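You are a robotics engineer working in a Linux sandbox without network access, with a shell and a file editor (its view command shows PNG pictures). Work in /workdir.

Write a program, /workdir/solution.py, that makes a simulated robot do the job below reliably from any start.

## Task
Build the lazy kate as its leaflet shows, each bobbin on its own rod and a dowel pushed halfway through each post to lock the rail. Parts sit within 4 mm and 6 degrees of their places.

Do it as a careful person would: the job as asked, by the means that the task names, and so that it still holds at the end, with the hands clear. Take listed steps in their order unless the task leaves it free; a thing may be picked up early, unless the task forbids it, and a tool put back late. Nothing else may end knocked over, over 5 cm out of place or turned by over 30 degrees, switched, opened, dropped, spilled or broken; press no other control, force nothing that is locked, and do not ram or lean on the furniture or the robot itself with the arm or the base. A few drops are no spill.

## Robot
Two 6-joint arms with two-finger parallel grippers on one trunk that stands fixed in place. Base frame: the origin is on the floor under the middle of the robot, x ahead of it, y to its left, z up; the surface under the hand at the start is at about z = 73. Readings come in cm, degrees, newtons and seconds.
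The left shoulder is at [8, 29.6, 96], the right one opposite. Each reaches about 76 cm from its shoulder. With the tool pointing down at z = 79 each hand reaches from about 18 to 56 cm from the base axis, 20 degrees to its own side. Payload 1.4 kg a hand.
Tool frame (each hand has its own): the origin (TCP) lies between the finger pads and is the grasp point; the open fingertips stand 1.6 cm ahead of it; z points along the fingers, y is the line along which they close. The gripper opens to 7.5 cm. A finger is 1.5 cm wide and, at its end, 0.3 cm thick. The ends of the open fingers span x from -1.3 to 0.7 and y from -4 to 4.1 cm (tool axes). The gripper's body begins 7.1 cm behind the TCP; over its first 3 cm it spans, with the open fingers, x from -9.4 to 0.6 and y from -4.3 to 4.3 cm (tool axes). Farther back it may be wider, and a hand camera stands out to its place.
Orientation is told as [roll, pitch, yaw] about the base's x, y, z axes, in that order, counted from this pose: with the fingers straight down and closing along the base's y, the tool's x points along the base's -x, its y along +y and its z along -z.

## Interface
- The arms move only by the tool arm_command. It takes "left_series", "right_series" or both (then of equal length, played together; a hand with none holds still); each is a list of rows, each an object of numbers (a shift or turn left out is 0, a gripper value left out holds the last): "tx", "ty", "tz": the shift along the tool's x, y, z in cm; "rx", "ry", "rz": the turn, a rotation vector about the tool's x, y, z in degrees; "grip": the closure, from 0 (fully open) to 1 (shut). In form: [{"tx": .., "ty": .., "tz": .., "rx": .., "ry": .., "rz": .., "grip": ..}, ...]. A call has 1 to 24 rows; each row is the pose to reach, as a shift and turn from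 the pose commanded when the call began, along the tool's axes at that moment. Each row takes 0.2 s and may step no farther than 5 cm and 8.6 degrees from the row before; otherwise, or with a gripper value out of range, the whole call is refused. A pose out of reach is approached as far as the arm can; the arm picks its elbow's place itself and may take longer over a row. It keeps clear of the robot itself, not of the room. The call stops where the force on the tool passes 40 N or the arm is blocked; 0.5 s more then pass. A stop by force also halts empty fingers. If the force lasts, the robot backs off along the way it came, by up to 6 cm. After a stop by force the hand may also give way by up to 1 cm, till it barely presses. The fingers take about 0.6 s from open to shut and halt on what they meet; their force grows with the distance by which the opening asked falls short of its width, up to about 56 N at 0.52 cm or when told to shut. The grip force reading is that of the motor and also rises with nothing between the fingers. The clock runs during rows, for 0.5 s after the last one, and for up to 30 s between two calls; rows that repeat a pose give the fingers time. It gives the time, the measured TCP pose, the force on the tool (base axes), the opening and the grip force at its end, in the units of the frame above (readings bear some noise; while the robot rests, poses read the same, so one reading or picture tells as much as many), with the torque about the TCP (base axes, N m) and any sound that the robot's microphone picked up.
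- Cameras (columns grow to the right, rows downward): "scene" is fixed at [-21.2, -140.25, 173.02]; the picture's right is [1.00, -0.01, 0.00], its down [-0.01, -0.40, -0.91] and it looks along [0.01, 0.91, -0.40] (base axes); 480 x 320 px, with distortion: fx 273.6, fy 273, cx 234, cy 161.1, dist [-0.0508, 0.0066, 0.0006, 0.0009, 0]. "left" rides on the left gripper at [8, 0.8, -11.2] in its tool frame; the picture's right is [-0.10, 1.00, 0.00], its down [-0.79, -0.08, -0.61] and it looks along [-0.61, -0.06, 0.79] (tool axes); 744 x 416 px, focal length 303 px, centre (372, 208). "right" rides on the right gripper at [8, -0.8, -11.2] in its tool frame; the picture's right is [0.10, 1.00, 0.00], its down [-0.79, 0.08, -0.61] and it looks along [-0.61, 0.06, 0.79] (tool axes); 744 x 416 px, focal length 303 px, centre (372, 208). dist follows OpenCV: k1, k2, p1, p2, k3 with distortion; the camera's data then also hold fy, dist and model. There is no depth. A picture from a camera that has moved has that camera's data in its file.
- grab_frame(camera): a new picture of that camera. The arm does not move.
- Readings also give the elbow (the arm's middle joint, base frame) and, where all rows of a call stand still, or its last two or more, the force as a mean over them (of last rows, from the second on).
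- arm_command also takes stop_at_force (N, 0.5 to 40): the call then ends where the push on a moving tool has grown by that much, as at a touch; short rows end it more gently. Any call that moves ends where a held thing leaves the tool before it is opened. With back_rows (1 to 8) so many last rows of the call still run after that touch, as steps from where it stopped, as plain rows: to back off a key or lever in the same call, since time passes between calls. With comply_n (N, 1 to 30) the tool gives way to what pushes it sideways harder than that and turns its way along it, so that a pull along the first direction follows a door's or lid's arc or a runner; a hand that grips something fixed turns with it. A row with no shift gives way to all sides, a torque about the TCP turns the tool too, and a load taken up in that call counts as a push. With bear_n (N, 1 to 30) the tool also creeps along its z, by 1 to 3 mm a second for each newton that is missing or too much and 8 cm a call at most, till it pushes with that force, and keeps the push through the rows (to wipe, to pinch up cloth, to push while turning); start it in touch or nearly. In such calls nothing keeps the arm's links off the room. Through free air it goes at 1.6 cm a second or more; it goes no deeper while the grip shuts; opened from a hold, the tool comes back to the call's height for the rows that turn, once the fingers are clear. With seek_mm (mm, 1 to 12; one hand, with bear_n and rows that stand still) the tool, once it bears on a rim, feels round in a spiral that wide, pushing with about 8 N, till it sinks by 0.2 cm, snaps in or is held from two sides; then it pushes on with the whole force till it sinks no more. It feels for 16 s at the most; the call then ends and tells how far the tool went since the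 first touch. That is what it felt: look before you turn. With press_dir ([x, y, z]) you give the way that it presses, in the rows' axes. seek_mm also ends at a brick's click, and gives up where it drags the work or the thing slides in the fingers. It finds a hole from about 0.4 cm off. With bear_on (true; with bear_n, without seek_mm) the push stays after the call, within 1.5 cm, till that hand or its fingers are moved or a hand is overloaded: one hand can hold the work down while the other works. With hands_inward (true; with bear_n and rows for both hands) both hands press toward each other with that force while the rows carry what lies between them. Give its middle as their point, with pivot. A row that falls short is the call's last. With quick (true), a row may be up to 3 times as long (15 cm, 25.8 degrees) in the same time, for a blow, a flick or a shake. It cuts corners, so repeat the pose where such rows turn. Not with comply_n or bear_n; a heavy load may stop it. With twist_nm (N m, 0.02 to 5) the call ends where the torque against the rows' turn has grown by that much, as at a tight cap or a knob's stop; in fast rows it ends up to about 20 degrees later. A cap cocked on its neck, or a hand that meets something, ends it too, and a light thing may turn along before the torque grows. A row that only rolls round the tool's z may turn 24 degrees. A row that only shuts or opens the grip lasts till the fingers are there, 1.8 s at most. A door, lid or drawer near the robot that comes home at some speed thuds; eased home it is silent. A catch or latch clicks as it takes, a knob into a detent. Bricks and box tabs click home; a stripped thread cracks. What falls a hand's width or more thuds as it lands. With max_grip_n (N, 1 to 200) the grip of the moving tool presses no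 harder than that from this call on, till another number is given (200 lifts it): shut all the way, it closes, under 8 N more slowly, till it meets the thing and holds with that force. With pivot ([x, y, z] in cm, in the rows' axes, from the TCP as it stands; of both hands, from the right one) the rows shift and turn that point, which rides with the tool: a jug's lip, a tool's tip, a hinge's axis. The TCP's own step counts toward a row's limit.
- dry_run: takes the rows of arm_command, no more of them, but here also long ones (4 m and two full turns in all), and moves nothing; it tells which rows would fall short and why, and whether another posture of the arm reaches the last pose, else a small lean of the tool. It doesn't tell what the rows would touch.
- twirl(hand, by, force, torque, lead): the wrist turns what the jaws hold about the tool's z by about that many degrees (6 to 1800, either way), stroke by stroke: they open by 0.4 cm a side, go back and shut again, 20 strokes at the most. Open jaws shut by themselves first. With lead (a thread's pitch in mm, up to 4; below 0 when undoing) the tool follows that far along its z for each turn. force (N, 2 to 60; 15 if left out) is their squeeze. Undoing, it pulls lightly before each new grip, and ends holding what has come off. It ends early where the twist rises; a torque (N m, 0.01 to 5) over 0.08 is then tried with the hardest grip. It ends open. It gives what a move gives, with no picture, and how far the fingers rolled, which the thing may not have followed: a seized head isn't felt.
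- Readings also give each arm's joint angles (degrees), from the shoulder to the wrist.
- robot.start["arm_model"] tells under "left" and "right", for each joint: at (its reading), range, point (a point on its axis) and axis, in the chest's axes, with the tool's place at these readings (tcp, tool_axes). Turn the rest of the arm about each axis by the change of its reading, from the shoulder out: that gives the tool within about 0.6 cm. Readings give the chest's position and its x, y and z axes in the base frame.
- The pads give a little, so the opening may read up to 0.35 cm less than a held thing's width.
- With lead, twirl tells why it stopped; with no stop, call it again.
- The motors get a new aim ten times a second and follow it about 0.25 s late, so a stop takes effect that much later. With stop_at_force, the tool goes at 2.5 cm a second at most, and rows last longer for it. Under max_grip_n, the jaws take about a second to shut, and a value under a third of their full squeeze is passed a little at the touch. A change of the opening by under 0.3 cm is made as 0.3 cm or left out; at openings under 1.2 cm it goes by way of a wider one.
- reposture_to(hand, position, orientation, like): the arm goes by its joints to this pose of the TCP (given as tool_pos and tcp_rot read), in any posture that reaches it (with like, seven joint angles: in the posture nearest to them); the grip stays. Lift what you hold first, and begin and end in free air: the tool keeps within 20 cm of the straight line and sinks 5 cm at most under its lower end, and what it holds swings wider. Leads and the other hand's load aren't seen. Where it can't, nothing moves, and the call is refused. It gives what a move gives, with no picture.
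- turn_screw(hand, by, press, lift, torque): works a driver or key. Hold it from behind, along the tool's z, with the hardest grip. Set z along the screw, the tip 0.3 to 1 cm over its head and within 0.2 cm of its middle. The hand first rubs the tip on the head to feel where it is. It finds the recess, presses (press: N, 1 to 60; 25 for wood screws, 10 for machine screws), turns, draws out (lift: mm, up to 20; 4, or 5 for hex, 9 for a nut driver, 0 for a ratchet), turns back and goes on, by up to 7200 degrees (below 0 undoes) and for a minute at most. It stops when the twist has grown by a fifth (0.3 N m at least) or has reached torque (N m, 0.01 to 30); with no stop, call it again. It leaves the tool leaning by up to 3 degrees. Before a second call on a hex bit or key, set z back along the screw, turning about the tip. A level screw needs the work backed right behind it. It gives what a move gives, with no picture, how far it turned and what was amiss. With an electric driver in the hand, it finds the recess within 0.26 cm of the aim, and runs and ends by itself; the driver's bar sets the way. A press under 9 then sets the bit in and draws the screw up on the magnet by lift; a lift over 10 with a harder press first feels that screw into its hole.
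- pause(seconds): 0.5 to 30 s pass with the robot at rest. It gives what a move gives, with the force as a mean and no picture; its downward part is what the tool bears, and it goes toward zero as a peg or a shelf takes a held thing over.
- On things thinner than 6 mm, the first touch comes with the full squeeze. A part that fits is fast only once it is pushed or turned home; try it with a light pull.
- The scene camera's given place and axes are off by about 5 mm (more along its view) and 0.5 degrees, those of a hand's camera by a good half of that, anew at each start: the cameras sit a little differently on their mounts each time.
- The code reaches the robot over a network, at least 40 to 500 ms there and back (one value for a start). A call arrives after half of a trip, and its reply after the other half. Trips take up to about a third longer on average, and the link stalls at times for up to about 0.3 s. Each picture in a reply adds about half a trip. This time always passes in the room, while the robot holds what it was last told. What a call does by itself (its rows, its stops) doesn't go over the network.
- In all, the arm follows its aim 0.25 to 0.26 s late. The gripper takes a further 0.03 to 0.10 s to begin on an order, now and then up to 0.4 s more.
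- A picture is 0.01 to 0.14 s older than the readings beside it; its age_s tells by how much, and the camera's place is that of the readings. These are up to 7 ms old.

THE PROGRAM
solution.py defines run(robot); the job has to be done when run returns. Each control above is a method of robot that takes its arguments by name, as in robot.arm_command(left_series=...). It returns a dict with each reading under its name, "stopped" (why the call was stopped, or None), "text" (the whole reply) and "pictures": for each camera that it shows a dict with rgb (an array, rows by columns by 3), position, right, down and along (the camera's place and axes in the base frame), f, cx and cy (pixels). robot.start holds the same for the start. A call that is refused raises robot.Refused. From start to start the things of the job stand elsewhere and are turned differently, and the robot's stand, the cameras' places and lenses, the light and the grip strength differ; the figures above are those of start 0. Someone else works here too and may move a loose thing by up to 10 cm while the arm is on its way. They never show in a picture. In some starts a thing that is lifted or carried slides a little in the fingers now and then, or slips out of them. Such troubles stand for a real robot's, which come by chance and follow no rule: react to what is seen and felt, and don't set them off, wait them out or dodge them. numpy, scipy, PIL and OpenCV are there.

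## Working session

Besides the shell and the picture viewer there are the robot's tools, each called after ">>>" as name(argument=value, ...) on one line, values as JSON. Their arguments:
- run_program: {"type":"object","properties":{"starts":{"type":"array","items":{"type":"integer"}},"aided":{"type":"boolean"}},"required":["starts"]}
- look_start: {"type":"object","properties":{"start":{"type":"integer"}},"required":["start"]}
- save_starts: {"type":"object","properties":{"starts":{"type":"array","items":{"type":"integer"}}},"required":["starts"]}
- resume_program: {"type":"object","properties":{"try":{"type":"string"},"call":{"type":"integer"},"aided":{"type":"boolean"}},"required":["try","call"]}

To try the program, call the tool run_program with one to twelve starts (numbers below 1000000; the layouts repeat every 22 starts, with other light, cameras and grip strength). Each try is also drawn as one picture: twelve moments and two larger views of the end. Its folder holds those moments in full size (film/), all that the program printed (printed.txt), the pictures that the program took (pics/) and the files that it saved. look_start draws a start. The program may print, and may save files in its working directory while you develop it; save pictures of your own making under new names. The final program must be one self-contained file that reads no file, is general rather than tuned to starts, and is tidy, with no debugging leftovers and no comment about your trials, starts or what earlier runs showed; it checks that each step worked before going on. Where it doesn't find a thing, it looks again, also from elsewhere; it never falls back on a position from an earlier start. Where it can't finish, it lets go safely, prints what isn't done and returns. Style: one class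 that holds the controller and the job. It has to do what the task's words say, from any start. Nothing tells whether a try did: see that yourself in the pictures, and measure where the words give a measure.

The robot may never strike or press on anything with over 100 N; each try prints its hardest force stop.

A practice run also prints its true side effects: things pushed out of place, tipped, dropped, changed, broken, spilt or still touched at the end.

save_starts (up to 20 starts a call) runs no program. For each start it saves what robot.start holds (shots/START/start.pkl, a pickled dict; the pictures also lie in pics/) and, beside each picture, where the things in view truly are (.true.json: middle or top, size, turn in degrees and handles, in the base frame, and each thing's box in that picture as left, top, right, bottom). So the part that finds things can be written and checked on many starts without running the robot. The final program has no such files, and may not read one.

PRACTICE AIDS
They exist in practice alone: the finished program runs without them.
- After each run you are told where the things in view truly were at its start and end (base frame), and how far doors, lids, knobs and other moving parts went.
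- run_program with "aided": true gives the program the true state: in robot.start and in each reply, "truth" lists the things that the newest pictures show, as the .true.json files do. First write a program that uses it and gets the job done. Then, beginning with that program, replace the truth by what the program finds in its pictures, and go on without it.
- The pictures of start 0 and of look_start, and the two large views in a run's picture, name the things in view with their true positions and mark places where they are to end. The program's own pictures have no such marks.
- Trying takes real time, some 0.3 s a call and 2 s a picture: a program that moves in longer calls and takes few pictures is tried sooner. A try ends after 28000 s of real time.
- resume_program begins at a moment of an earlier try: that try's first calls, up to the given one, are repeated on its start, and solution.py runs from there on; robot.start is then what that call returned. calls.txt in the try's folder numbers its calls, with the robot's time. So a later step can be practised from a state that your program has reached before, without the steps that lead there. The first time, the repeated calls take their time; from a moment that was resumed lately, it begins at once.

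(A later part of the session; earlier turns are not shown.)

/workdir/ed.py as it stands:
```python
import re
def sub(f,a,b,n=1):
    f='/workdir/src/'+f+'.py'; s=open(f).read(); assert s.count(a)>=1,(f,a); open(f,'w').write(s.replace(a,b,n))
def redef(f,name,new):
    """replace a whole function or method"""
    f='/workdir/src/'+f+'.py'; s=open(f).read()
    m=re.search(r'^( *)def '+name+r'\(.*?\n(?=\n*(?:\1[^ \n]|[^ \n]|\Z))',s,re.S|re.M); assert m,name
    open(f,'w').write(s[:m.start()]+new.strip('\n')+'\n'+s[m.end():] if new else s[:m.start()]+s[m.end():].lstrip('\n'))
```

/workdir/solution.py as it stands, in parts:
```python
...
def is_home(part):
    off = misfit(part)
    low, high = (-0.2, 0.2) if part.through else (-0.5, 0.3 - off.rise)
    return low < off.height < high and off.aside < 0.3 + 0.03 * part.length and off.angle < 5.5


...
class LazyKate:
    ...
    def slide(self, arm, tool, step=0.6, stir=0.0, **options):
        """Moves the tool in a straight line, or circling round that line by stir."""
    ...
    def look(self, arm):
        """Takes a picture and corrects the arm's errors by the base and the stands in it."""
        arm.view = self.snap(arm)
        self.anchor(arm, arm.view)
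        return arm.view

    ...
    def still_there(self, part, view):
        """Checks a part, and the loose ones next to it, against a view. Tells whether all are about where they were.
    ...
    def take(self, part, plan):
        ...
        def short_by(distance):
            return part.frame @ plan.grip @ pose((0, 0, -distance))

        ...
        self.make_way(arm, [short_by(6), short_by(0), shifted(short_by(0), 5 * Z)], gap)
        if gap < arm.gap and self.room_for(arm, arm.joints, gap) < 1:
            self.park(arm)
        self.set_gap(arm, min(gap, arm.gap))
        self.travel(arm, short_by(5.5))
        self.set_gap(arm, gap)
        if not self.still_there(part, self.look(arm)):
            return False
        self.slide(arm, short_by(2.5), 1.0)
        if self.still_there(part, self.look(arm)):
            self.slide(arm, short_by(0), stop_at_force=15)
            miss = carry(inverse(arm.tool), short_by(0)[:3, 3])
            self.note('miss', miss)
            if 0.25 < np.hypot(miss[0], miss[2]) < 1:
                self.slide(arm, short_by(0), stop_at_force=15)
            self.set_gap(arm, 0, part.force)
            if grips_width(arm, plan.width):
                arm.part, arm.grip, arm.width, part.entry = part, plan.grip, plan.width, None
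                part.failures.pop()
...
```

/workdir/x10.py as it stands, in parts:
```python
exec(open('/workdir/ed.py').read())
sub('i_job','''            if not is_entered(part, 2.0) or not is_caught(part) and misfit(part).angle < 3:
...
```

```bash
cd /workdir && sed -n 660,760p runs/038_start121/notes.txt | cut -c1-220; echo ......; sed -n 1125,1230p runs/038_start121/notes.txt | cut -c1-220
```

```text
[263] OFF height=5.13 aside=0.11 angle=0.32 rise=0.00  | host  doubt [-0.06  0.02  0.  ]
[264] t=422.7 left n=1 {'max_grip_n': 200} tool=[1.12 0.13 8.47] F=[-3.4, 2.3, 1.4] gap=4.79 
[265] t=424.9 left n=8  tool=[-1.14  0.67 13.22] F=[2.6, -2.4, -0.3] gap=4.79 
[266] anchor left 0.98 121 [ 0.04  0.02 -0.02 -0.05  0.13  0.02]
[267] anchor right 0.93 119 [ 0.02 -0.01 -0.    0.02  0.02 -0.01]
[267] seated washer [(0.99, 106, -0.03), (0.99, 109, -0.03), (0.99, 108, -0.03)]
[267] sight rod True 0.68 187 [ 0.02 -0.01 -0.02  0.21  0.34 -0.  ]
[267] CONFIRM washer True height=-0.02 aside=0.09 angle=1.85 rise=0.00  axial 0.03
[267] STEP washer ck_267.pkl t=424.9 cpu=74
[268] anchor left 0.98 121 [ 0.04  0.01 -0.   -0.03  0.07 -0.04]
[269] anchor right 0.93 118 [ 0.02 -0.01 -0.    0.    0.02 -0.  ]
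[269] sight rod True 0.61 195 [ 0.01 -0.02  0.01 -0.06  0.39  0.  ]
[269] SURVEY 2 [-0.06 -0.01  0.  ] 
[269] route left 0 1.1 3
[270] t=432.0 left n=18  tool=[ 0.64  8.96 19.07] F=[-3.1, 0.4, -1.5] gap=4.79 
[271] anchor left 0.85 133 [ 0.09 -0.01  0.07 -0.02  0.15 -0.07]
[271] sight rod True 0.65 250 [ 0.1  -0.   -0.   -0.04  0.37 -0.  ]
[271] SURVEY 3 [-0.01 -0.    0.  ] 
[271] PLAN washer left 6.3 grip [-0.22 -0.13  1.22] toolz [ 0.22  0.13 -0.97] drop 6 stop None
[271] route left 0 0.0 3
[272] t=438.3 left n=24  tool=[-11.17  37.03   7.37] F=[-2.0, 0.4, 0.4] gap=4.79 
[273] t=439.3 left n=1 {'max_grip_n': 200} tool=[-11.2   37.05   7.36] F=[1.0, -0.4, -0.7] gap=5.88 
[274] anchor left 0.96 120 [-0.02 -0.05  0.02  0.12 -0.02  0.16]
[274] sight washer True 0.99 79 [ 0.06  0.03 -0.06  0.22  0.81  0.02]
[275] t=441.3 left n=5  tool=[-10.73  37.5    4.29] F=[-3.3, -0.9, 1.2] gap=5.88 
[276] anchor left 0.95 97 [-0.06 -0.06  0.01 -0.07  0.09  0.08]
[276] sight washer True 1.0 80 [ 0.04  0.04 -0.06  0.1   0.74  0.01]
[277] t=443.6 left n=6 {'stop_at_force': 15} tool=[-10.17  37.84   1.93] F=[-2.0, -1.3, 1.5] gap=5.88 
[277] miss [-0.04  0.06 -0.02]
[278] t=445.6 left n=1 {'max_grip_n': 20} tool=[-10.09  37.95   1.9 ] F=[-1.1, -0.9, 1.1] gap=4.09 
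[279] t=447.7 left n=7  tool=[-10.13  37.96   4.62] F=[0.7, 0.3, -3.2] gap=4.09 
[280] anchor left 0.97 126 [-0.02 -0.01  0.04 -0.01  0.01  0.05]
[280] held own washer True 0.73 63 [ 0.    0.03 -0.04  0.07  0.28  0.03]
[280] PLAN washer left 1.9 grip [-0.15 -0.1   1.2 ] toolz [ 0.21  0.13 -0.97] drop 5 stop None
[280] route left 0 0.0 3
[281] t=452.8 left n=24  tool=[-1.65 13.06 27.64] F=[-0.3, -0.2, 0.2] gap=2.02 STOP stopped in row 16 (left hand): the held thing left the tool; the commanded pose is now the measured one heard: thud | stopped in row 16 
[282] TROUBLE the washer slipped in the left hand
[282] AGAIN washer 
[282] route left 0 0.0 2
[283] t=457.8 left n=10  tool=[ 2.21 34.68 13.92] F=[-1.0, -0.3, 1.0] gap=0.0 
[284] anchor left 0.87 212 [-0.12  0.06 -0.03 -0.18 -0.14  0.25]
[284] detect washer  0.0 0 -0.0 False True [-10.    38.     1.05] [0. 0. 0.]
[284] detect washer  0.22 27 -10.9 False False [-0.75 12.81 16.51] [ 0.39 -0.18  1.06]
[284] detect washer  0.45 58 -10.0 True True [-0.66 21.39  2.51] [-0.61 -0.48  1.41]
[284] detect washer  0.47 17 -2.8 True True [10.96 23.01  0.23] [-0.08 -0.38  0.05]
[284] detect washer  0.47 17 -2.8 True True [10.96 23.01  0.23] [-0.08 -0.38  0.05]
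[284] detect washer  0.12 8 -3.9 True True [ 9.09 31.84  0.27] [-0.05  0.02  0.01]
[284] detect washer  0.0 5 -3.0 True True [ 9.37 32.55  0.25] [-0.  0.  0.]
[284] detect washer tilted 0.62 56 -8.4 True True [-0.23 17.7   0.73] [-9.61  1.25 -5.21]
[284] detect washer tilted 0.0 11 -10.1 True False [10.79 22.87  0.62] [-22.38 -45.48   3.49]
[284] detect washer tilted 0.0 11 -10.1 True False [10.79 22.87  0.62] [-22.38 -45.48   3.49]
[284] route left 0 0.0 2
[285] t=464.3 left n=24  tool=[-8.46 16.73 16.64] F=[2.3, 0.2, 0.4] gap=0.0 
[286] t=465.8 left n=4  tool=[-8.15 16.22 17.7 ] F=[3.0, -1.1, 0.5] gap=0.0 
[287] anchor left 1.0 175 [ 0.09  0.03 -0.04  0.06 -0.11  0.07]
[287] detect washer  0.27 48 -17.2 False True [-9.14 37.31  1.02] [ 0.89 -0.32  0.  ]
[287] detect washer  0.29 70 -24.8 False True [-0.12 14.14 17.05] [1.72 0.66 4.64]
[287] detect washer  0.0 0 -0.0 True True [32.88 31.52  0.25] [0. 0. 0.]
[287] detect washer  0.0 0 -0.0 True True [32.9  31.37  0.25] [0. 0. 0.]
[287] detect washer  0.0 0 -0.0 True True [44.05 37.52 -0.65] [0. 0. 0.]
[287] detect washer tilted 0.0 0 -2.0 True True [32.92 31.55  0.23] [0. 0. 0.]
[287] detect washer tilted 0.0 0 -2.0 True True [32.93 31.39  0.23] [0. 0. 0.]
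[287] detect washer tilted 0.0 0 -2.0 True True [44.09 37.54 -0.67] [0. 0. 0.]
[287] route left 0 0.0 2
[288] t=469.0 left n=10  tool=[-18.25  20.21  18.93] F=[2.4, 0.1, 0.3] gap=0.0 
[289] anchor left 0.95 185 [ 0.09  0.06 -0.03  0.02 -0.18  0.09]
[289] detect washer  0.0 0 -0.0 False True [-10.    38.     1.05] [0. 0. 0.]
[289] detect washer  0.26 69 -24.1 True True [-1.37 12.87 16.73] [0.1  0.48 0.1 ]
[289] detect washer  0.0 0 -0.0 True True [31.96  9.85  0.25] [0. 0. 0.]
[289] detect washer tilted 0.0 0 -2.0 True True [32.01  9.85  0.23] [0. 0. 0.]
[289] route right 0 0.0 2
[290] t=474.9 right n=23  tool=[ -1.93 -18.01  17.81] F=[0.6, 0.6, 1.7] gap=7.5 
[291] anchor right 0.94 224 [ 0.07 -0.01  0.03 -0.03  0.07  0.06]
[291] detect washer  0.45 22 -3.5 False True [-9.   37.29  0.95] [-0.15 -0.08  0.1 ]
[291] detect washer  0.0 0 -0.0 False True [-1.45 12.91 16.72] [0. 0. 0.]
[291] route left 0 0.0 2
[292] t=479.7 left n=18  tool=[-4.59 24.22 14.75] F=[-2.7, -1.3, 0.6] gap=0.0 
[293] anchor left 0.93 324 [-0.05 -0.02 -0.02  0.01 -0.01  0.06]
[293] detect washer  0.0 0 -0.0 False True [-10.    38.     1.05] [0. 0. 0.]
[293] detect washer  0.5 12 -1.8 False False [ 0.72 14.88 16.67] [ 0.14 -0.34  1.24]
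[293] route right 0 0.0 2
[294] t=482.2 right n=6  tool=[  6.72 -19.9   15.15] F=[-5.8, -1.9, 0.0] gap=7.5 
[295] anchor right 0.93 156 [ 0.03 -0.09 -0.01  0.09 -0.01 -0.05]
[295] detect washer  0.0 0 -6.7 False True [-13.02  37.07   0.52] [ -2.36   3.79 -12.77]
[295] detect washer  0.33 12 -3.4 False True [-1.49 13.05 16.8 ] [-0.12  0.07 -0.34]
[295] route right 0 0.0 2
[296] t=485.4 right n=10  tool=[ -4.06 -37.39  13.42] F=[3.1, -0.2, 1.1] gap=7.5 
[297] anchor right 0.96 130 [-0.06 -0.1  -0.04  0.06 -0.1  -0.2 ]
[297] detect washer  0.29 7 -2.3 False True [-10.56  38.08   1.07] [ 0.01 -0.06  0.04]
[297] detect washer  0.0 7 -4.2 False True [-1.45 12.91 16.72] [0. 0. 0.]
[297] detect washer  0.0 0 -0.0 True True [  3.93 -12.86   0.25] [0. 0. 0.]
[297] detect washer  0.36 47 -12.5 True True [  2.78 -17.33   2.73] [0.78 0.36 0.03]
[297] detect washer tilted 0.27 26 -14.2 True True [  3.26 -15.5    1.51] [-0.76  0.75 -0.  ]
[297] detect washer tilted 0.43 47 -16.8 True True [  2.85 -17.21   2.63] [ 2.83  4.96 -0.09]
[297] route right 0 0.0 2
[298] t=489.4 right n=13  tool=[ -4.4  -10.99  24.03] F=[-3.6, -3.2, -2.2] gap=7.5 
[299] anchor right 0.92 252 [-0.01  0.02  0.02  0.02 -0.01  0.08]
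[299] detect washer  0.0 0 -0.0 False True [-10.    38.     1.05] [0. 0. 0.]
[299] detect washer  0.31 55 -16.8 False True [-1.26 10.72 16.6 ] [-0.3   0.42 -0.82]
[299] detect washer  0.0 0 -0.0 True True [ 9.79 28.85  2.65] [0. 0. 0.]
[299] detect washer tilted 1.0 4 -1.0 True True [ 9.29 28.    3.24] [0.24 0.27 0.  ]
......
[404] detect washer  0.18 55 -23.1 True True [-12.09 -63.6   -0.66] [-0.06 -0.04 -0.03]
[404] detect washer tilted 0.19 58 -33.9 True True [-10.85 -61.76  -0.43] [10.4   0.13 -8.64]
[404] TROUBLE the washer was not found
[404] AGAIN washer 
[404] route left 0 0.0 2
[405] t=692.6 left n=12  tool=[-21.56  35.72  21.43] F=[0.9, 0.4, 1.0] gap=0.0 
[406] anchor left 0.95 254 [ 0.02 -0.01 -0.02  0.06  0.03 -0.06]
[406] detect washer  0.5 14 -1.5 False True [ 0.61 34.61  0.25] [-0.03  0.06  0.04]
[406] detect washer  0.37 43 -11.0 False True [-1.54 13.37 16.68] [-0.32 -0.72 -0.74]
[406] detect washer  0.77 44 4.9 True True [-0.46 17.75  0.8 ] [-1.8   0.26 -0.52]
[406] detect washer  0.74 42 3.3 True False [ 0.27 17.36  0.25] [-1.66 -0.14 -0.01]
[406] detect washer tilted 0.73 45 -2.3 True True [-0.17 17.59  0.64] [-11.18   2.14  -0.34]
[406] detect washer tilted 0.76 45 -1.3 True True [-0.15 17.57  0.62] [-11.27   1.66  -0.33]
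[406] route left 0 0.0 2
[407] t=696.2 left n=11  tool=[-3.25 16.46 15.68] F=[-4.6, 0.1, 0.0] gap=0.0 
[408] anchor left 0.98 240 [ 0.01 -0.13  0.03 -0.02  0.13 -0.08]
[408] pin washer False 48 28 [(0.71, 45), (0.78, 55)] [-0.16 17.58  0.62] [0.01 0.18 0.98]
[409] anchor left 0.98 239 [ 0.05 -0.07  0.01  0.08  0.09  0.04]
[410] anchor right 0.9 144 [ 0.02  0.   -0.11  0.06 -0.04  0.01]
[410] sight rod True 0.58 114 [ 0.08 -0.05 -0.    0.36  0.74  0.  ]
[410] SURVEY 2 [-0.06  0.03  0.  ] 
[410] route left 0 0.0 2
[411] t=701.2 left n=14  tool=[-6.42  8.44 17.43] F=[2.8, -0.3, -1.1] gap=0.0 
[412] anchor left 0.98 197 [ 0.06  0.07 -0.05 -0.   -0.02  0.14]
[412] sight rod True 0.5 197 [ 0.03 -0.03  0.01  0.08  0.13 -0.  ]
[412] SURVEY 3 [-0.01 -0.    0.  ] 
[412] PLAN washer left 3.4 grip [0.   0.63 1.61] toolz [ 0.02 -0.58 -0.82] drop 7 stop None
[412] route left 0 0.3 3
[413] t=707.4 left n=24  tool=[-4.27 19.65 12.97] F=[-4.7, -1.7, 0.2] gap=0.0 
[414] t=710.0 left n=10  tool=[-0.37 21.43  6.52] F=[-2.5, -1.2, 1.2] gap=0.0 
[415] t=711.3 left n=1 {'max_grip_n': 200} tool=[-0.31 21.49  6.39] F=[-0.1, 0.3, -0.5] gap=5.88 
[416] anchor left 0.98 182 [ 0.02 -0.08 -0.03 -0.01  0.04 -0.08]
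[416] sight washer True 0.65 77 [-0.03 -0.22 -0.09 -1.24  0.46 -0.09]
[417] t=713.2 left n=5  tool=[ 0.15 19.85  4.  ] F=[-0.2, 0.6, 1.5] gap=5.88 
[418] anchor left 0.98 200 [-0.02  0.08  0.02  0.02 -0.01  0.13]
[418] sight washer True 0.63 75 [-0.04 -0.2  -0.08 -0.42  0.43 -0.1 ]
[419] t=715.6 left n=6 {'stop_at_force': 15} tool=[-0.09 18.21  1.75] F=[-0.5, 1.3, 0.3] gap=5.88 
[419] miss [ 0.04 -0.13 -0.04]
[420] t=717.9 left n=1 {'max_grip_n': 20} tool=[-0.04 18.09  1.71] F=[2.1, 1.5, 2.9] gap=4.07 
[421] t=719.7 left n=6  tool=[-0.24 18.09  4.34] F=[0.2, 0.9, -1.6] gap=4.07 
[422] anchor left 1.0 150 [ 0.   -0.05 -0.04 -0.01  0.02 -0.04]
[422] held own washer True 0.71 63 [ 0.01 -0.02  0.13 -1.77 -3.08  0.43]
[422] PLAN washer left 1.5 grip [0.02 0.48 1.41] toolz [ 0.01 -0.59 -0.81] drop 6 stop None
[422] route left 0 0.0 4
[423] t=724.5 left n=16  tool=[ 1.19  7.56 19.78] F=[-2.8, 0.0, 0.2] gap=4.07 
[423] route right 0 0.0 3
[424] t=729.2 right n=20  tool=[-7.45 -8.23 18.01] F=[-0.2, -1.2, 1.7] gap=7.5 
[425] anchor left 0.94 143 [ 0.11 -0.09 -0.01  0.03  0.08 -0.2 ]
[426] anchor right 0.96 124 [ 0.08 -0.1   0.05  0.13 -0.13 -0.09]
[426] held own washer True 0.89 61 [ 0.04 -0.1  -0.02 -0.07 -0.31  0.05]
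[426] held witness washer None 0.93 15 [-0.03  0.12  0.13  0.49 -0.07 -0.01]
[426] steady rod 0.8 136 [ 0.05  0.04 -0.   -0.07  0.08  0.01]
[426] OFF height=16.11 aside=0.15 angle=0.51 rise=0.00  | host  doubt [-0.01 -0.    0.  ]
[427] t=732.9 left n=9 {'stop_at_force': 15} tool=[ 1.44  7.4  18.59] F=[2.6, -0.7, 1.3] gap=4.07 
[428] anchor left 0.93 134 [ 0.09 -0.05 -0.08  0.02  0.22 -0.05]
[429] anchor right 0.96 124 [ 0.04 -0.08 -0.    0.02  0.   -0.02]
[429] held own washer True 0.92 60 [ 0.03 -0.08 -0.13 -0.18 -0.35 -0.01]
[429] held witness washer None 0.92 13 [-0.01  0.04  0.06  0.01 -0.02  0.01]
[429] steady rod 0.79 114 [0.02 0.02 0.   0.01 0.1  0.01]
[429] OFF height=14.79 aside=0.10 angle=0.83 rise=0.00  | host  doubt [-0.01 -0.    0.  ]
[430] t=736.6 left n=9 {'stop_at_force': 15} tool=[ 1.34  7.38 17.48] F=[0.5, 0.3, 1.7] gap=4.07 
[431] anchor left 0.91 118 [ 0.08 -0.    0.09  0.03  0.05 -0.04]
[432] anchor right 0.95 126 [ 0.03 -0.08  0.    0.01  0.03  0.02]
[432] held own washer True 0.88 59 [ 0.02 -0.08  0.02 -0.6  -0.35 -0.03]
[432] held witness washer None 1.0 11 [-0.    0.01  0.03  0.01 -0.01  0.  ]
[432] steady rod 0.89 121 [ 0.01  0.01  0.01 -0.01 -0.11  0.  ]
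[432] OFF height=13.79 aside=0.06 angle=0.33 rise=0.00  | host  doubt [-0.01 -0.    0.  ]
[432] ERR [-0.05 -0.02  0.  ]
[433] t=743.4 left n=24 {'stop_at_force': 12} tool=[ 1.11  7.48 16.  ] F=[3.8, -1.0, 0.4] gap=4.07 
[434] t=747.5 left n=17 {'stop_at_force': 12} tool=[ 1.2   7.43 15.92] F=[3.4, -1.3, 0.9] gap=4.07 
[435] anchor left 0.99 93 [ 0.08  0.08  0.05  0.08  0.15 -0.07]
[436] anchor right 0.96 130 [ 0.02 -0.05 -0.01  0.02  0.    0.09]
[436] held own washer True 0.89 45 [ 0.03 -0.03 -0.07 -0.65 -0.49  0.07]
[436] held witness washer None 1.0 11 [-0.    0.    0.02 -0.52  0.26  0.04]
[436] sight rod True 0.85 92 [ 0.04  0.07  0.01 -0.21 -0.23  0.  ]
[436] OFF height=12.11 aside=0.03 angle=0.60 rise=0.00  | host  doubt [0.01 0.04 0.  ]
[437] t=751.9 left n=12 {'stop_at_force': 12} tool=[ 1.43  7.41 10.04] F=[-5.6, 2.1, 0.0] gap=4.07 
[438] anchor left 1.0 92 [ 0.02  0.07 -0.05 -0.06 -0.04  0.06]
[439] anchor right 0.96 121 [ 0.03 -0.04 -0.01  0.03 -0.01  0.06]
[439] held own washer None 1.0 1 [-0.    0.02 -0.03  0.14 -0.03  0.01]
[439] held witness washer None 0.73 11 [-0.01  0.05  0.06 -0.71 -0.49  0.  ]
[439] sight rod True 0.69 61 [ 0.15  0.11  0.   -0.81  1.15 -0.  ]
[439] OFF height=6.32 aside=0.09 angle=0.58 rise=0.00  | host  doubt [-0.02  0.1   0.  ]
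[440] t=754.1 left n=1 {'max_grip_n': 200} tool=[1.47 7.47 9.99] F=[-3.5, 1.0, 0.6] gap=4.87 
[441] t=756.4 left n=8  tool=[ 0.9   9.64 14.59] F=[1.2, -0.9, -0.9] gap=4.87 
[442] anchor left 0.96 112 [ 0.02 -0.06 -0.04  0.    0.17 -0.04]
[443] anchor right 0.96 130 [ 0.02 -0.04 -0.01  0.02 -0.01  0.04]
[443] seated washer [(1.0, 34, -0.06), (1.0, 35, -0.07), (1.0, 35, -0.08)]
[443] sight rod True 0.88 102 [ 0.05  0.    0.02 -0.03  0.27  0.  ]
[443] CONFIRM washer True height=-0.08 aside=0.12 angle=1.19 rise=0.00  axial 0.02
[443] STEP yellow bobbin ck_443.pkl t=756.4 cpu=112
[444] anchor left 0.96 112 [ 0.03 -0.03 -0.03 -0.    0.08 -0.03]
[445] anchor right 0.96 130 [ 0.   -0.04 -0.01  0.02 -0.01  0.03]
[445] sight rod True 0.72 141 [0.06 0.   0.03 0.1  0.28 0.  ]
[445] SURVEY 2 [0.01 0.03 0.  ] 
[445] PLAN yellow bobbin left 9.2 grip [0.   0.   7.75] toolz [ 0.57 -0.   -0.82] drop 0.1 stop None
[445] route right 0 5.2 2
[446] t=763.3 right n=15  tool=[-18.33 -41.93  28.2 ] F=[0.2, 0.5, -2.0] gap=7.5 
[446] route left 0 0.0 3
[447] t=768.0 left n=20  tool=[ 7.83 -2.21 12.76] F=[0.0, -0.4, 1.8] gap=4.87 
[448] t=769.0 left n=1 {'max_grip_n': 200} tool=[ 7.85 -2.24 12.73] F=[0.1, -0.5, 1.1] gap=7.29 
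[449] anchor left 0.96 28 [ 0.06  0.    0.01 -0.01  0.07  0.01]
[449] sight yellow bobbin True 0.7 139 [ 0.15 -0.11 -0.07 -0.11 -0.22  0.35]
[449] sight rail True 1.0 29 [ 0.04 -0.07 -0.02 -0.14  0.04 -0.19]
[450] t=771.2 left n=5  tool=[ 9.53 -2.84  9.56] F=[-0.2, 0.4, 0.9] gap=7.29 
[451] anchor left 0.88 26 [ 0.05 -0.01  0.01 -0.03  0.02 -0.12]
```

```bash
cd /workdir && cat src/d_arm.py | sed -n 1,140p; grep -n "TROUBLE\|STOP" runs/038_start118/notes.txt | cut -c1-260
```

```text
# ---------------------------------------------------------------- the arms

TOOL_DOWN = np.diag([-1.0, 1.0, -1.0])
FULL_GAP = 7.5
TAKING_PLAY, LEAVING_PLAY = 1.8, 0.8
JOINT_LEVERS = np.array([0.8, 0.8, 0.6, 0.35, 0.3, 0.2])

# A finger's outline from its own camera, as (x, y beyond the pad, z) in the tool frame.
FINGER_BACK = np.array([(0.6, 0.31, 1.55), (0.6, 0.455, 0.8), (0.6, 0.6, -0.11), (0.6, 0.745, -0.9),
                        (0.6, 0.985, -1.65), (0.6, 1.265, -2.3), (0.6, 1.5, -2.95), (0.6, 1.745, -3.45)])
FINGER_PAD = np.array([(0.5, 0.05, 1.6), (-0.45, 0.05, 1.6), (-0.9, 0.055, 1.16), (-1.27, 0.06, 0.77),
                       (-1.6, 0.05, 0.33), (-1.96, 0.065, -0.04), (-2.33, 0.08, -0.4)])
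FINGER_ROOT = np.array([(0.6, 2.7, -5.2), (0.6, 2.9, -7), (-9.4, 2.9, -7), (-9.4, 0, -6), (-5, 0, -3.4), (0.6, 0, -7)])
# Balls (x, y, z, radius) that cover one finger and the rest of the hand.
FINGER_BALLS = np.array([(x, radius, z, radius) for z, radius, xs in [
    (1.38, 0.22, (0.4, 0.0, -0.4)), (0.6, 0.27, (0.35, -0.4, -1.1)), (-0.5, 0.38, (0.25, -0.9, -2.0)),
    (-1.9, 0.58, (0.05, -1.5, -3.0)), (-3.5, 0.9, (-0.25, -2.3, -4.3)), (-5.6, 1.35, (-0.7, -3.2, -5.7, -8.1))]
    for x in xs])
HAND_BALLS = np.array([(x, y, -8.2, 1.6) for x in (-0.9, -3.3, -5.7, -8.0) for y in (-3.4, -1.1, 1.1, 3.4)]
                      + [(-4.4, 0, -11.5, 3.2), (-4.4, 0, -14.5, 3.2), (-4.4, 0, -17.5, 3.5), (-8.0, 0, -11, 1.8),
                         (0.5, 0, -12.7, 1.0), (3, 0, -12.6, 1.1), (5.5, 0, -12.4, 1.3), (8.6, 0, -12.1, 2.6)])


def tool_axes(tilt, heading, roll=0.0):
    """Axes of a tool that leans forward from pointing down, towards a heading, rolled about its own z."""
    return turn((0, 0, heading)) @ turn((0, -tilt, 0)) @ TOOL_DOWN @ turn((0, 0, roll))


def spin(axis, angles):
    """Rotation matrices about one of the three axes."""
    cosine, sine = np.cos(np.radians(angles)), np.sin(np.radians(angles))
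    result = np.zeros(np.shape(angles) + (3, 3))
    first, second = (axis + 1) % 3, (axis + 2) % 3
    result[..., axis, axis] = 1
    result[..., first, first] = result[..., second, second] = cosine
    result[..., second, first], result[..., first, second] = sine, -sine
    return result


def make_linkage(model, chest):
    """The arm's links in its reference posture: upper arm up, forearm ahead, tool down. Joints count from there."""
    joints, reference = [0, 1, 3, 4, 5, 6], np.array([0, 0, 90, 90, 90, 0])
    points = np.vstack([np.array(model['point'])[joints], model['tcp']]) + chest
    axes = unit(np.array(model['axis'], float)[joints])
    for k, change in enumerate(reference - np.array(model['at'])[joints]):
        motion = twisted(np.eye(4), np.r_[0, 0, 0, axes[k] * change], points[k])
        points[k:], axes[k:] = carry(motion, points[k:]), axes[k:] @ motion[:3, :3].T
    points[4, :2] = points[5, :2]
    limits = (np.array(model['range'])[joints] - reference[:, None]) * np.sign(axes.sum(1))[:, None]
    return SimpleNamespace(foot=points[0], links=np.diff(points[[0, 1, 2, 3, 4, 6]], axis=0), limits=np.sort(limits))


def forward(linkage, joints):
    """Tool poses for joint angles (any number by 6), with a point on each joint's axis and the axes."""
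    joints = np.asarray(joints, float)
    frames = [spin(2, joints[..., 0])]
    for k, axis in enumerate((1, 1, 1, 0, 2)):
        frames.append(frames[-1] @ spin(axis, joints[..., k + 1]))
    points = [np.broadcast_to(linkage.foot, joints.shape[:-1] + (3,))]
    for k, link in zip((0, 1, 2, 3, 5), linkage.links):
        points.append(points[-1] + frames[k] @ link)
    tool = np.zeros(joints.shape[:-1] + (4, 4))
    tool[..., :3, :3], tool[..., :3, 3], tool[..., 3, 3] = frames[5] @ TOOL_DOWN, points[5], 1
    axes = [frame[..., axis] for frame, axis in zip(frames, (2, 1, 1, 1, 0, 2))]
    return tool, np.stack(points[:5] + points[4:5], -2), np.stack(axes, -2)


def backward(linkage, tools):
    """Joint angles, elbow up, for tool poses. Out of reach, the arm comes out stretched."""
    axes = tools[..., :3, :3] @ TOOL_DOWN
    wrist = tools[..., :3, 3] - axes @ linkage.links[4] - linkage.foot
    swing = np.degrees(np.arctan2(wrist[..., 1], wrist[..., 0]))
    local = spin(2, -swing) @ axes
    pitch = np.arctan2(local[..., 0, 2], local[..., 2, 2])
    side = -np.arcsin(np.clip(local[..., 1, 2], -1, 1))
    roll = np.arctan2(local[..., 1, 0], local[..., 1, 1])
    offset, upper, fore, drop = linkage.links[:4, 2] + 1j * linkage.links[:4, 0]
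    span = wrist[..., 2] + 1j * np.hypot(wrist[..., 0], wrist[..., 1]) - offset - drop * np.exp(1j * pitch)
    bend = np.arccos(np.clip((abs(span) ** 2 - abs(upper) ** 2 - abs(fore) ** 2) / (2 * abs(upper * fore)), -1, 1))
    elbow = bend - np.angle(fore / upper)
    shoulder = np.angle(span / (upper + fore * np.exp(1j * elbow)))
    rest = np.degrees(np.stack([shoulder, elbow, pitch - shoulder - elbow, side, roll], -1))
    return np.concatenate([swing[..., None], rest], -1)


def joint_room(linkage, joints):
    """Degrees left before the nearest joint limit or a nearly stretched elbow."""
    stretched = -np.degrees(np.arctan2(linkage.links[2, 0], linkage.links[2, 2]))
    room = np.minimum(joints - linkage.limits[:, 0], linkage.limits[:, 1] - joints)
    room[..., 2] = np.minimum(room[..., 2], joints[..., 2] - stretched - 16)
    room[..., 4] -= 10
    return room.min(-1)


def sag_torques(points, axes):
    """Roughly the torque that the arm's own weight puts on each joint, in N m."""
    centres = np.array([(points[1] + points[2]) / 2, (points[2] + points[3]) / 2, points[4], points[4] - 6 * axes[5]])
    weights = np.array([15, 10, 4.5, 9]) * (np.array([1, 2, 3, 5]) >= np.arange(6)[:, None])
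    moments = (cross(centres - points[:, None], -Z) * weights[..., None]).sum(1) / 100
    return (moments * axes).sum(1)


def hand_balls(gap):
    """Balls that cover a hand, for one gap between its fingers or for each of many."""
    finger = FINGER_BALLS + np.asarray(gap)[..., None, None] * (0, 0.5, 0, 0)
    rest = np.broadcast_to(HAND_BALLS, finger.shape[:-2] + HAND_BALLS.shape)
    return np.concatenate([finger, finger * (1, -1, 1, 1), rest], -2)


def shape_balls(solids):
    """Balls that roughly fill a shape."""
    balls = []
    for solid in solids:
        if solid.colour == 'hole':
            continue
        radius = min(solid.half.min(), 1.2)
        counts = np.ceil((solid.half - radius) / max(radius, 0.5) - 0.05).astype(int) + 1
        spans = [np.linspace(radius - half, half - radius, count) for half, count in zip(solid.half, counts)]
        grid = np.stack(np.meshgrid(*spans), -1).reshape(-1, 3)
        if solid.kind == 'cylinder':
            rim = np.abs(grid[:, :2]).max(1) > solid.half[0] - radius - 1e-6
            grid = grid[rim]
            grid[:, :2] = unit(grid[:, :2]) * (solid.half[0] - radius)
        balls.append(np.column_stack([carry(solid.frame, grid), np.full(len(grid), radius)]))
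    return np.vstack(balls)


def place_balls(frames, balls):
    """Balls carried by each of some poses."""
    centres = balls[..., :3] @ np.swapaxes(frames[..., :3, :3], -1, -2) + frames[..., None, :3, 3]
    return np.concatenate([centres, np.broadcast_to(balls[..., 3:], centres.shape[:-1] + (1,))], -1)


def link_balls(points):
    """Balls along the upper arm, the forearm and the wrist, from the joints' points."""
    steps = [(1, 0.6, 4.5), (1, 0.8, 4.5), (1, 1.0, 5.5), (2, 0.2, 5.0), (2, 0.4, 4.0), (2, 0.6, 4.0), (2, 0.8, 4.0),
             (2, 1.0, 4.8), (3, 0.6, 5.0), (3, 1.0, 5.8)]
    centres = np.stack([points[..., k, :] * (1 - share) + points[..., k + 1, :] * share for k, share, _ in steps], -2)
    radii = np.broadcast_to(np.array(steps)[:, 2:], centres.shape[:-1] + (1,))
    return np.concatenate([centres, radii], -1)
225:[62] TROUBLE the post does not sit right
308:[98] t=183.0 left n=14 {'stop_at_force': 12} tool=[ 1.38 12.82 12.68] F=[-2.7, 2.6, -0.5] gap=2.73 STOP stopped in row 14 (left hand): the force on the tool changed by as much as was asked; the commanded pose now lies on the row's line, as far along as the
520:[194] t=325.4 left n=6 {'bear_n': 9, 'seek_mm': 4} tool=[1.89 6.92 7.82] F=[-2.0, 1.2, 3.7] gap=0.67 STOP stopped in row 6 (left hand): it sank and bears again, or is held from two sides; the commanded pose is now the measured one the left tool went since 
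615:[237] TROUBLE the washer does not sit right
654:[248] t=419.0 right n=10 {'stop_at_force': 15} tool=[-0.32 -7.74  9.09] F=[2.3, 0.0, 15.4] gap=5.89 STOP stopped in row 5 (right hand): the force on the tool passed its limit at 47 N (the readings are from after the stop); the commanded pose is now the mea
675:[256] t=436.9 right n=10 {'stop_at_force': 15} tool=[ 0.06 -8.    9.04] F=[5.0, 2.6, 15.3] gap=5.89 STOP stopped in row 5 (right hand): the force on the tool passed its limit at 41 N (the readings are from after the stop); the commanded pose is now the mea
681:[259] TROUBLE no hand can get at the washer
1256:[518] TROUBLE the dowel does not sit right
1394:[582] TROUBLE the dowel does not sit right
1527:[643] t=1066.3 right n=14 {'stop_at_force': 12} tool=[-3.11 10.04  6.25] F=[-2.3, -0.8, 1.6] gap=2.06 STOP stopped in row 14 (right hand): the force on the tool changed by as much as was asked; the commanded pose now lies on the row's line, as far along a
1541:[649] t=1079.3 right n=6 {'bear_n': 9, 'seek_mm': 4} tool=[-3.03 10.    4.72] F=[-4.1, -2.8, 3.6] gap=2.06 STOP stopped in row 6 (right hand): it sank and bears again, or is held from two sides; the commanded pose is now the measured one the right tool we
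```

```bash
cd /workdir && sed -n 600,700p runs/038_start118/notes.txt | cut -c1-250
```

```text
[230] OFF height=12.20 aside=0.21 angle=0.26 rise=0.00  | host  doubt [-0.    0.04  0.  ]
[231] t=381.1 right n=14 {'stop_at_force': 12} tool=[ 0.97 -6.88  8.39] F=[-1.0, -0.3, 2.2] gap=4.0 
[232] anchor right 0.9 91 [-0.01  0.08 -0.11  0.12 -0.11  0.01]
[233] anchor left 0.92 107 [-0.04  0.06 -0.01 -0.01  0.02  0.05]
[233] held own washer True 0.69 29 [-0.02  0.   -0.02 -0.02 -0.65  0.02]
[233] held witness washer True 0.55 22 [-0.03 -0.02 -0.    0.37 -0.42 -0.03]
[233] sight rod True 0.52 69 [-0.21  0.18 -0.   -1.45 -1.56 -0.  ]
[233] OFF height=4.90 aside=0.02 angle=0.42 rise=0.00  | host  doubt [-0.03  0.1   0.  ]
[234] t=383.3 right n=1 {'max_grip_n': 200} tool=[ 1.03 -6.86  8.27] F=[-3.0, -1.1, 0.2] gap=4.81 
[235] t=385.6 right n=8  tool=[ 0.3  -9.16 12.82] F=[-0.2, 0.5, -1.3] gap=4.81 
[236] anchor left 0.92 118 [-0.02  0.05 -0.02 -0.02 -0.01  0.03]
[237] anchor right 0.82 120 [-0.05  0.07 -0.14  0.04 -0.12  0.09]
[237] seated washer [(0.95, 41, -0.08), (0.98, 41, -0.07), (0.98, 41, -0.08)]
[237] sight rod True 0.55 135 [ 0.01 -0.46 -0.01  2.27  0.44  0.02]
[237] CONFIRM washer True height=-0.07 aside=0.37 angle=1.98 rise=0.00  axial 0.02
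[237] TROUBLE the washer does not sit right
[237] AGAIN washer 
[237] PLAN washer right 3.9 grip [0.   0.   1.75] toolz [-0.01 -0.03 -1.  ] drop None stop [[  0.   0.   1.]
 [-15.  18.   0.]]
[237] route right 0 0.0 2
[238] t=396.0 right n=24  tool=[ 1.71 -6.59 10.02] F=[-8.1, -3.9, -1.0] gap=4.81 
[239] t=397.1 right n=2  tool=[ 1.41 -6.69  9.68] F=[-2.8, -1.0, -0.1] gap=4.81 
[240] t=398.1 right n=1 {'max_grip_n': 200} tool=[ 1.43 -6.72  9.67] F=[-4.5, -1.9, 0.4] gap=5.89 
[241] anchor right 0.94 215 [ 0.02 -0.04 -0.03  0.14 -0.21  0.02]
[241] sight washer True 0.89 63 [ 0.01 -0.03  0.    0.89  0.59 -0.04]
[241] sight yellow bobbin True 0.59 34 [ 0.09  0.01 -0.04 -0.47 -0.83  0.01]
[241] sight blue bobbin None 0.0 0 [-0.07  0.07  0.02 -0.03 -0.25 -0.02]
[241] sight rail False 0.4 91 [ -1.68  -0.02  -0.03  -2.05  -0.34 -13.29]
[241] route right 0 0.0 3
[242] t=404.2 right n=24  tool=[ -9.86 -21.84  18.73] F=[3.1, -0.5, 0.2] gap=5.89 
[243] anchor right 0.9 193 [-0.   -0.12 -0.03 -0.02 -0.06 -0.13]
[243] detect rail  0.96 190 47.9 True True [-14.82  -4.32   1.07] [ -4.34 -13.4  -16.71]
[243] detect rail  0.98 192 70.5 True True [-14.87  -4.04   0.81] [ 0.65 -2.13 -0.32]
[243] detect rail  0.98 195 52.8 True True [-14.9   -3.97   0.75] [ -5.9  -13.55  -0.61]
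[243] detect rail  0.97 192 54.6 True True [-14.82  -4.18   0.93] [6.84 9.21 0.17]
[243] detect rail  0.0 0 -0.0 True True [27.44 -4.88  0.6 ] [0. 0. 0.]
[243] detect rail  0.0 0 -0.0 True True [27.22 -4.08  0.97] [0. 0. 0.]
[243] detect rail  0.0 1 -0.6 True True [26.9  -5.4   0.97] [-0.01  0.01  0.72]
[243] detect rail  0.0 0 -0.0 True True [27.73 -3.91  0.6 ] [0. 0. 0.]
[243] PLAN washer right 4.0 grip [0.   0.   1.75] toolz [-0.02 -0.02 -1.  ] drop None stop [[  0.   0.   1.]
 [-15. -18.   0.]]
[243] route right 0 0.0 3
[244] t=414.6 right n=23  tool=[ 1.63 -6.7   9.97] F=[0.6, -0.4, 0.3] gap=5.89 
[245] anchor right 0.97 205 [ 0.   -0.   -0.03  0.02 -0.18  0.11]
[245] sight washer True 0.86 63 [ 0.   -0.04  0.01  0.96  0.81 -0.05]
[245] sight yellow bobbin True 0.59 17 [-0.09  0.04 -0.02 -0.19  0.22 -0.  ]
[245] sight blue bobbin None 0.0 0 [-0.07  0.07  0.02 -0.03 -0.25 -0.02]
[245] sight rail True 1.0 88 [ 0.07 -0.06  0.21  0.28 -2.71  0.11]
[246] t=416.7 right n=5  tool=[ 0.38 -7.41  8.57] F=[-1.4, -0.5, 26.0] gap=5.89 
[247] anchor right 0.97 213 [-0.04  0.03  0.34  0.09 -0.44  0.05]
[247] sight washer True 0.84 64 [-0.08 -0.05 -0.02  0.83  0.47 -0.04]
[247] sight yellow bobbin None 0.0 0 [-0.09  0.04 -0.02 -0.19  0.22 -0.  ]
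[247] sight blue bobbin True 0.91 53 [ 0.08  0.04 -0.04 -0.32 -0.37 -4.01]
[247] sight rail True 1.0 99 [ 0.07 -0.07  0.22  0.28 -2.7   0.18]
[248] t=419.0 right n=10 {'stop_at_force': 15} tool=[-0.32 -7.74  9.09] F=[2.3, 0.0, 15.4] gap=5.89 STOP stopped in row 5 (right hand): the force on the tool passed its limit at 47 N (the readings are from after the stop); the commanded pose is now t
[248] miss [-2.32 -0.12  4.83]
[249] t=423.2 right n=1 {'max_grip_n': 20} tool=[-0.46 -7.64  9.03] F=[4.6, 2.0, 14.8] gap=0.7 stops so far: 1, the hardest at 47 N
[249] GRIP FAILED 0.7 4.1
[250] t=425.1 right n=1 {'max_grip_n': 200} tool=[-0.59 -7.48  9.31] F=[-1.8, 0.4, 2.2] gap=5.89 stops so far: 1, the hardest at 47 N
[251] t=426.9 right n=6  tool=[ 0.15 -7.28 11.97] F=[-3.3, -1.3, -0.5] gap=5.89 stops so far: 1, the hardest at 47 N
[251] PLAN washer right 3.0 grip [0.   0.   1.75] toolz [-0.02 -0.02 -1.  ] drop None stop [[  0.   0.   1.]
 [-15. -18.   0.]]
[251] route right 0 -0.0 2
[252] t=432.4 right n=5  tool=[ 1.2  -6.93  9.36] F=[0.4, 0.1, -0.7] gap=5.89 stops so far: 1, the hardest at 47 N
[253] anchor right 0.98 210 [-0.02  0.06 -0.11  0.02 -0.07  0.06]
[253] sight washer True 0.91 65 [-0.17 -0.07  0.02  0.74  0.54 -0.04]
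[253] sight yellow bobbin None 0.67 12 [ 0.09 -0.39 -0.03  0.22 -0.57 -0.05]
[253] sight blue bobbin None 0.67 3 [ 0.12  0.01  0.    0.   -0.04 -0.03]
[253] sight rail True 1.0 93 [ 0.08 -0.06  0.23  0.26 -2.72  0.18]
[254] t=434.5 right n=4  tool=[ 0.39 -7.62  8.57] F=[-2.1, -1.1, 23.9] gap=5.92 stops so far: 1, the hardest at 47 N
[255] anchor right 0.66 320 [ 0.01 -0.03  0.37 -0.14 -0.35  0.06]
[255] sight washer True 0.92 65 [-0.15 -0.06 -0.04  0.92  0.41 -0.03]
[255] sight yellow bobbin None 0.0 0 [-0.09  0.04 -0.02 -0.19  0.22 -0.  ]
[255] sight blue bobbin True 0.91 55 [ 0.11  0.05 -0.04 -0.27 -0.34 -6.15]
[255] sight rail True 1.0 100 [ 0.08 -0.06  0.25  0.25 -2.66  0.18]
[256] t=436.9 right n=10 {'stop_at_force': 15} tool=[ 0.06 -8.    9.04] F=[5.0, 2.6, 15.3] gap=5.89 STOP stopped in row 5 (right hand): the force on the tool passed its limit at 41 N (the readings are from after the stop); the commanded pose is now t
[256] miss [-1.97  0.45  4.84]
[257] t=441.1 right n=1 {'max_grip_n': 20} tool=[ 0.   -7.53  9.02] F=[4.4, 2.6, 15.8] gap=0.7 stops so far: 2, the hardest at 47 N
[257] GRIP FAILED 0.7 4.1
[258] t=442.4 right n=1 {'max_grip_n': 200} tool=[-0.26 -7.3   8.99] F=[-2.6, 4.9, 14.5] gap=5.86 stops so far: 2, the hardest at 47 N
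[259] t=444.4 right n=7  tool=[ 0.27 -7.41 12.  ] F=[-4.1, -2.1, -0.9] gap=5.92 stops so far: 2, the hardest at 47 N
[259] TROUBLE no hand can get at the washer
[259] AGAIN washer 
[260] anchor left 0.95 105 [ 0.07  0.13  0.03 -0.01  0.01 -0.01]
[261] anchor right 0.97 224 [ 0.12 -0.01 -0.16  0.17 -0.01 -0.03]
[261] seated washer [(0.96, 79, -0.06), (0.95, 81, -0.06), (0.95, 81, -0.06)]
[261] sight rod True 0.56 126 [ 0.18 -0.21 -0.    2.06  1.34 -0.02]
[261] CONFIRM washer True height=-0.06 aside=0.07 angle=0.18 rise=0.00  axial 0.03
[261] STEP washer ck_261.pkl t=444.4 cpu=92
[262] anchor left 0.94 105 [ 0.06  0.12  0.02 -0.02  0.04 -0.04]
[263] anchor right 0.99 219 [ 0.05 -0.02 -0.04  0.06  0.06  0.01]
[263] sight rod True 0.81 43 [-0.11  0.21  0.   -1.38 -1.22  0.02]
[263] SURVEY 2 [-0.23  0.41  0.  ] 
[263] route right 0 0.2 3
[264] t=454.4 right n=15  tool=[-0.17 -1.92 19.23] F=[-0.4, -0.4, 1.1] gap=5.92 stops so far: 2, the hardest at 47 N
[265] anchor right 0.96 218 [ 0.04 -0.04  0.05 -0.06  0.06  0.03]
[265] sight rod True 0.76 140 [-0.12  0.23 -0.02 -1.9  -1.59  0.03]
[265] SURVEY 3 [0.01 0.02 0.  ] 
[265] PLAN washer left 6.6 grip [-0.55 -0.15  1.07] toolz [ 0.55  0.15 -0.82] drop 4 stop None
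[265] route left 0 0.0 3
[266] t=460.1 left n=21  tool=[-13.63  29.47   6.39] F=[-2.1, -0.3, 1.1] gap=1.48 stops so far: 2, the hardest at 47 N
```

```bash
cd /workdir && cp -r src src_038 && python - <<'E'
exec(open('/workdir/ed.py').read())
sub('e_parts',"off.aside < 0.3 + 0.03 * part.length and off.angle < 5.5","off.aside < 0.75 and off.angle < 5.5")
sub('h_grasp',"""        self.slide(arm, short_by(2.5), 1.0)
        if self.still_there(part, self.look(arm)):
""","""        blocked = self.slide(arm, short_by(2.5), 1.0, stop_at_force=15)
        if not blocked and self.still_there(part, self.look(arm)):
""")
E
python fin.py; awk 'length>120' solution.py; wc solution.py; cat fin.py; grep -c "stop_at_force': 15.*STOP" runs/03[168]_start*/notes.txt | awk -F: '{s+=$2} END {print s}'; grep -h "stop_at_force': 15.*STOP" runs/03[168]_start*/notes.txt | cut -c1-150
```

```text
  2402  15856 128487 solution.py
import glob,re
src=''.join(open(f).read() for f in sorted(glob.glob('/workdir/src/[a-y]_*.py')))
src=src.replace("            if self.unknown:\n                self.find_kit()\n","            self.find_kit()\n")
src=''.join(l for l in src.splitlines(True) if not re.match(r'\s*self\.(note|trace)\(',l))
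src=src.rstrip('\n')+'\n\n\ndef run(robot):\n    LazyKate(robot).build()\n'
compile(src,'s','exec'); assert 'note(' not in src and 'truth' not in src
open('/workdir/solution.py','w').write(src)
3
[404] t=685.0 left n=6 {'stop_at_force': 15} tool=[-8.66 -1.42  2.37] F=[-0.6, 1.1, 4.5] gap=4.77 STOP stopped in row 6 (left hand): the force on the 
[248] t=419.0 right n=10 {'stop_at_force': 15} tool=[-0.32 -7.74  9.09] F=[2.3, 0.0, 15.4] gap=5.89 STOP stopped in row 5 (right hand): the force on t
[256] t=436.9 right n=10 {'stop_at_force': 15} tool=[ 0.06 -8.    9.04] F=[5.0, 2.6, 15.3] gap=5.89 STOP stopped in row 5 (right hand): the force on t
```

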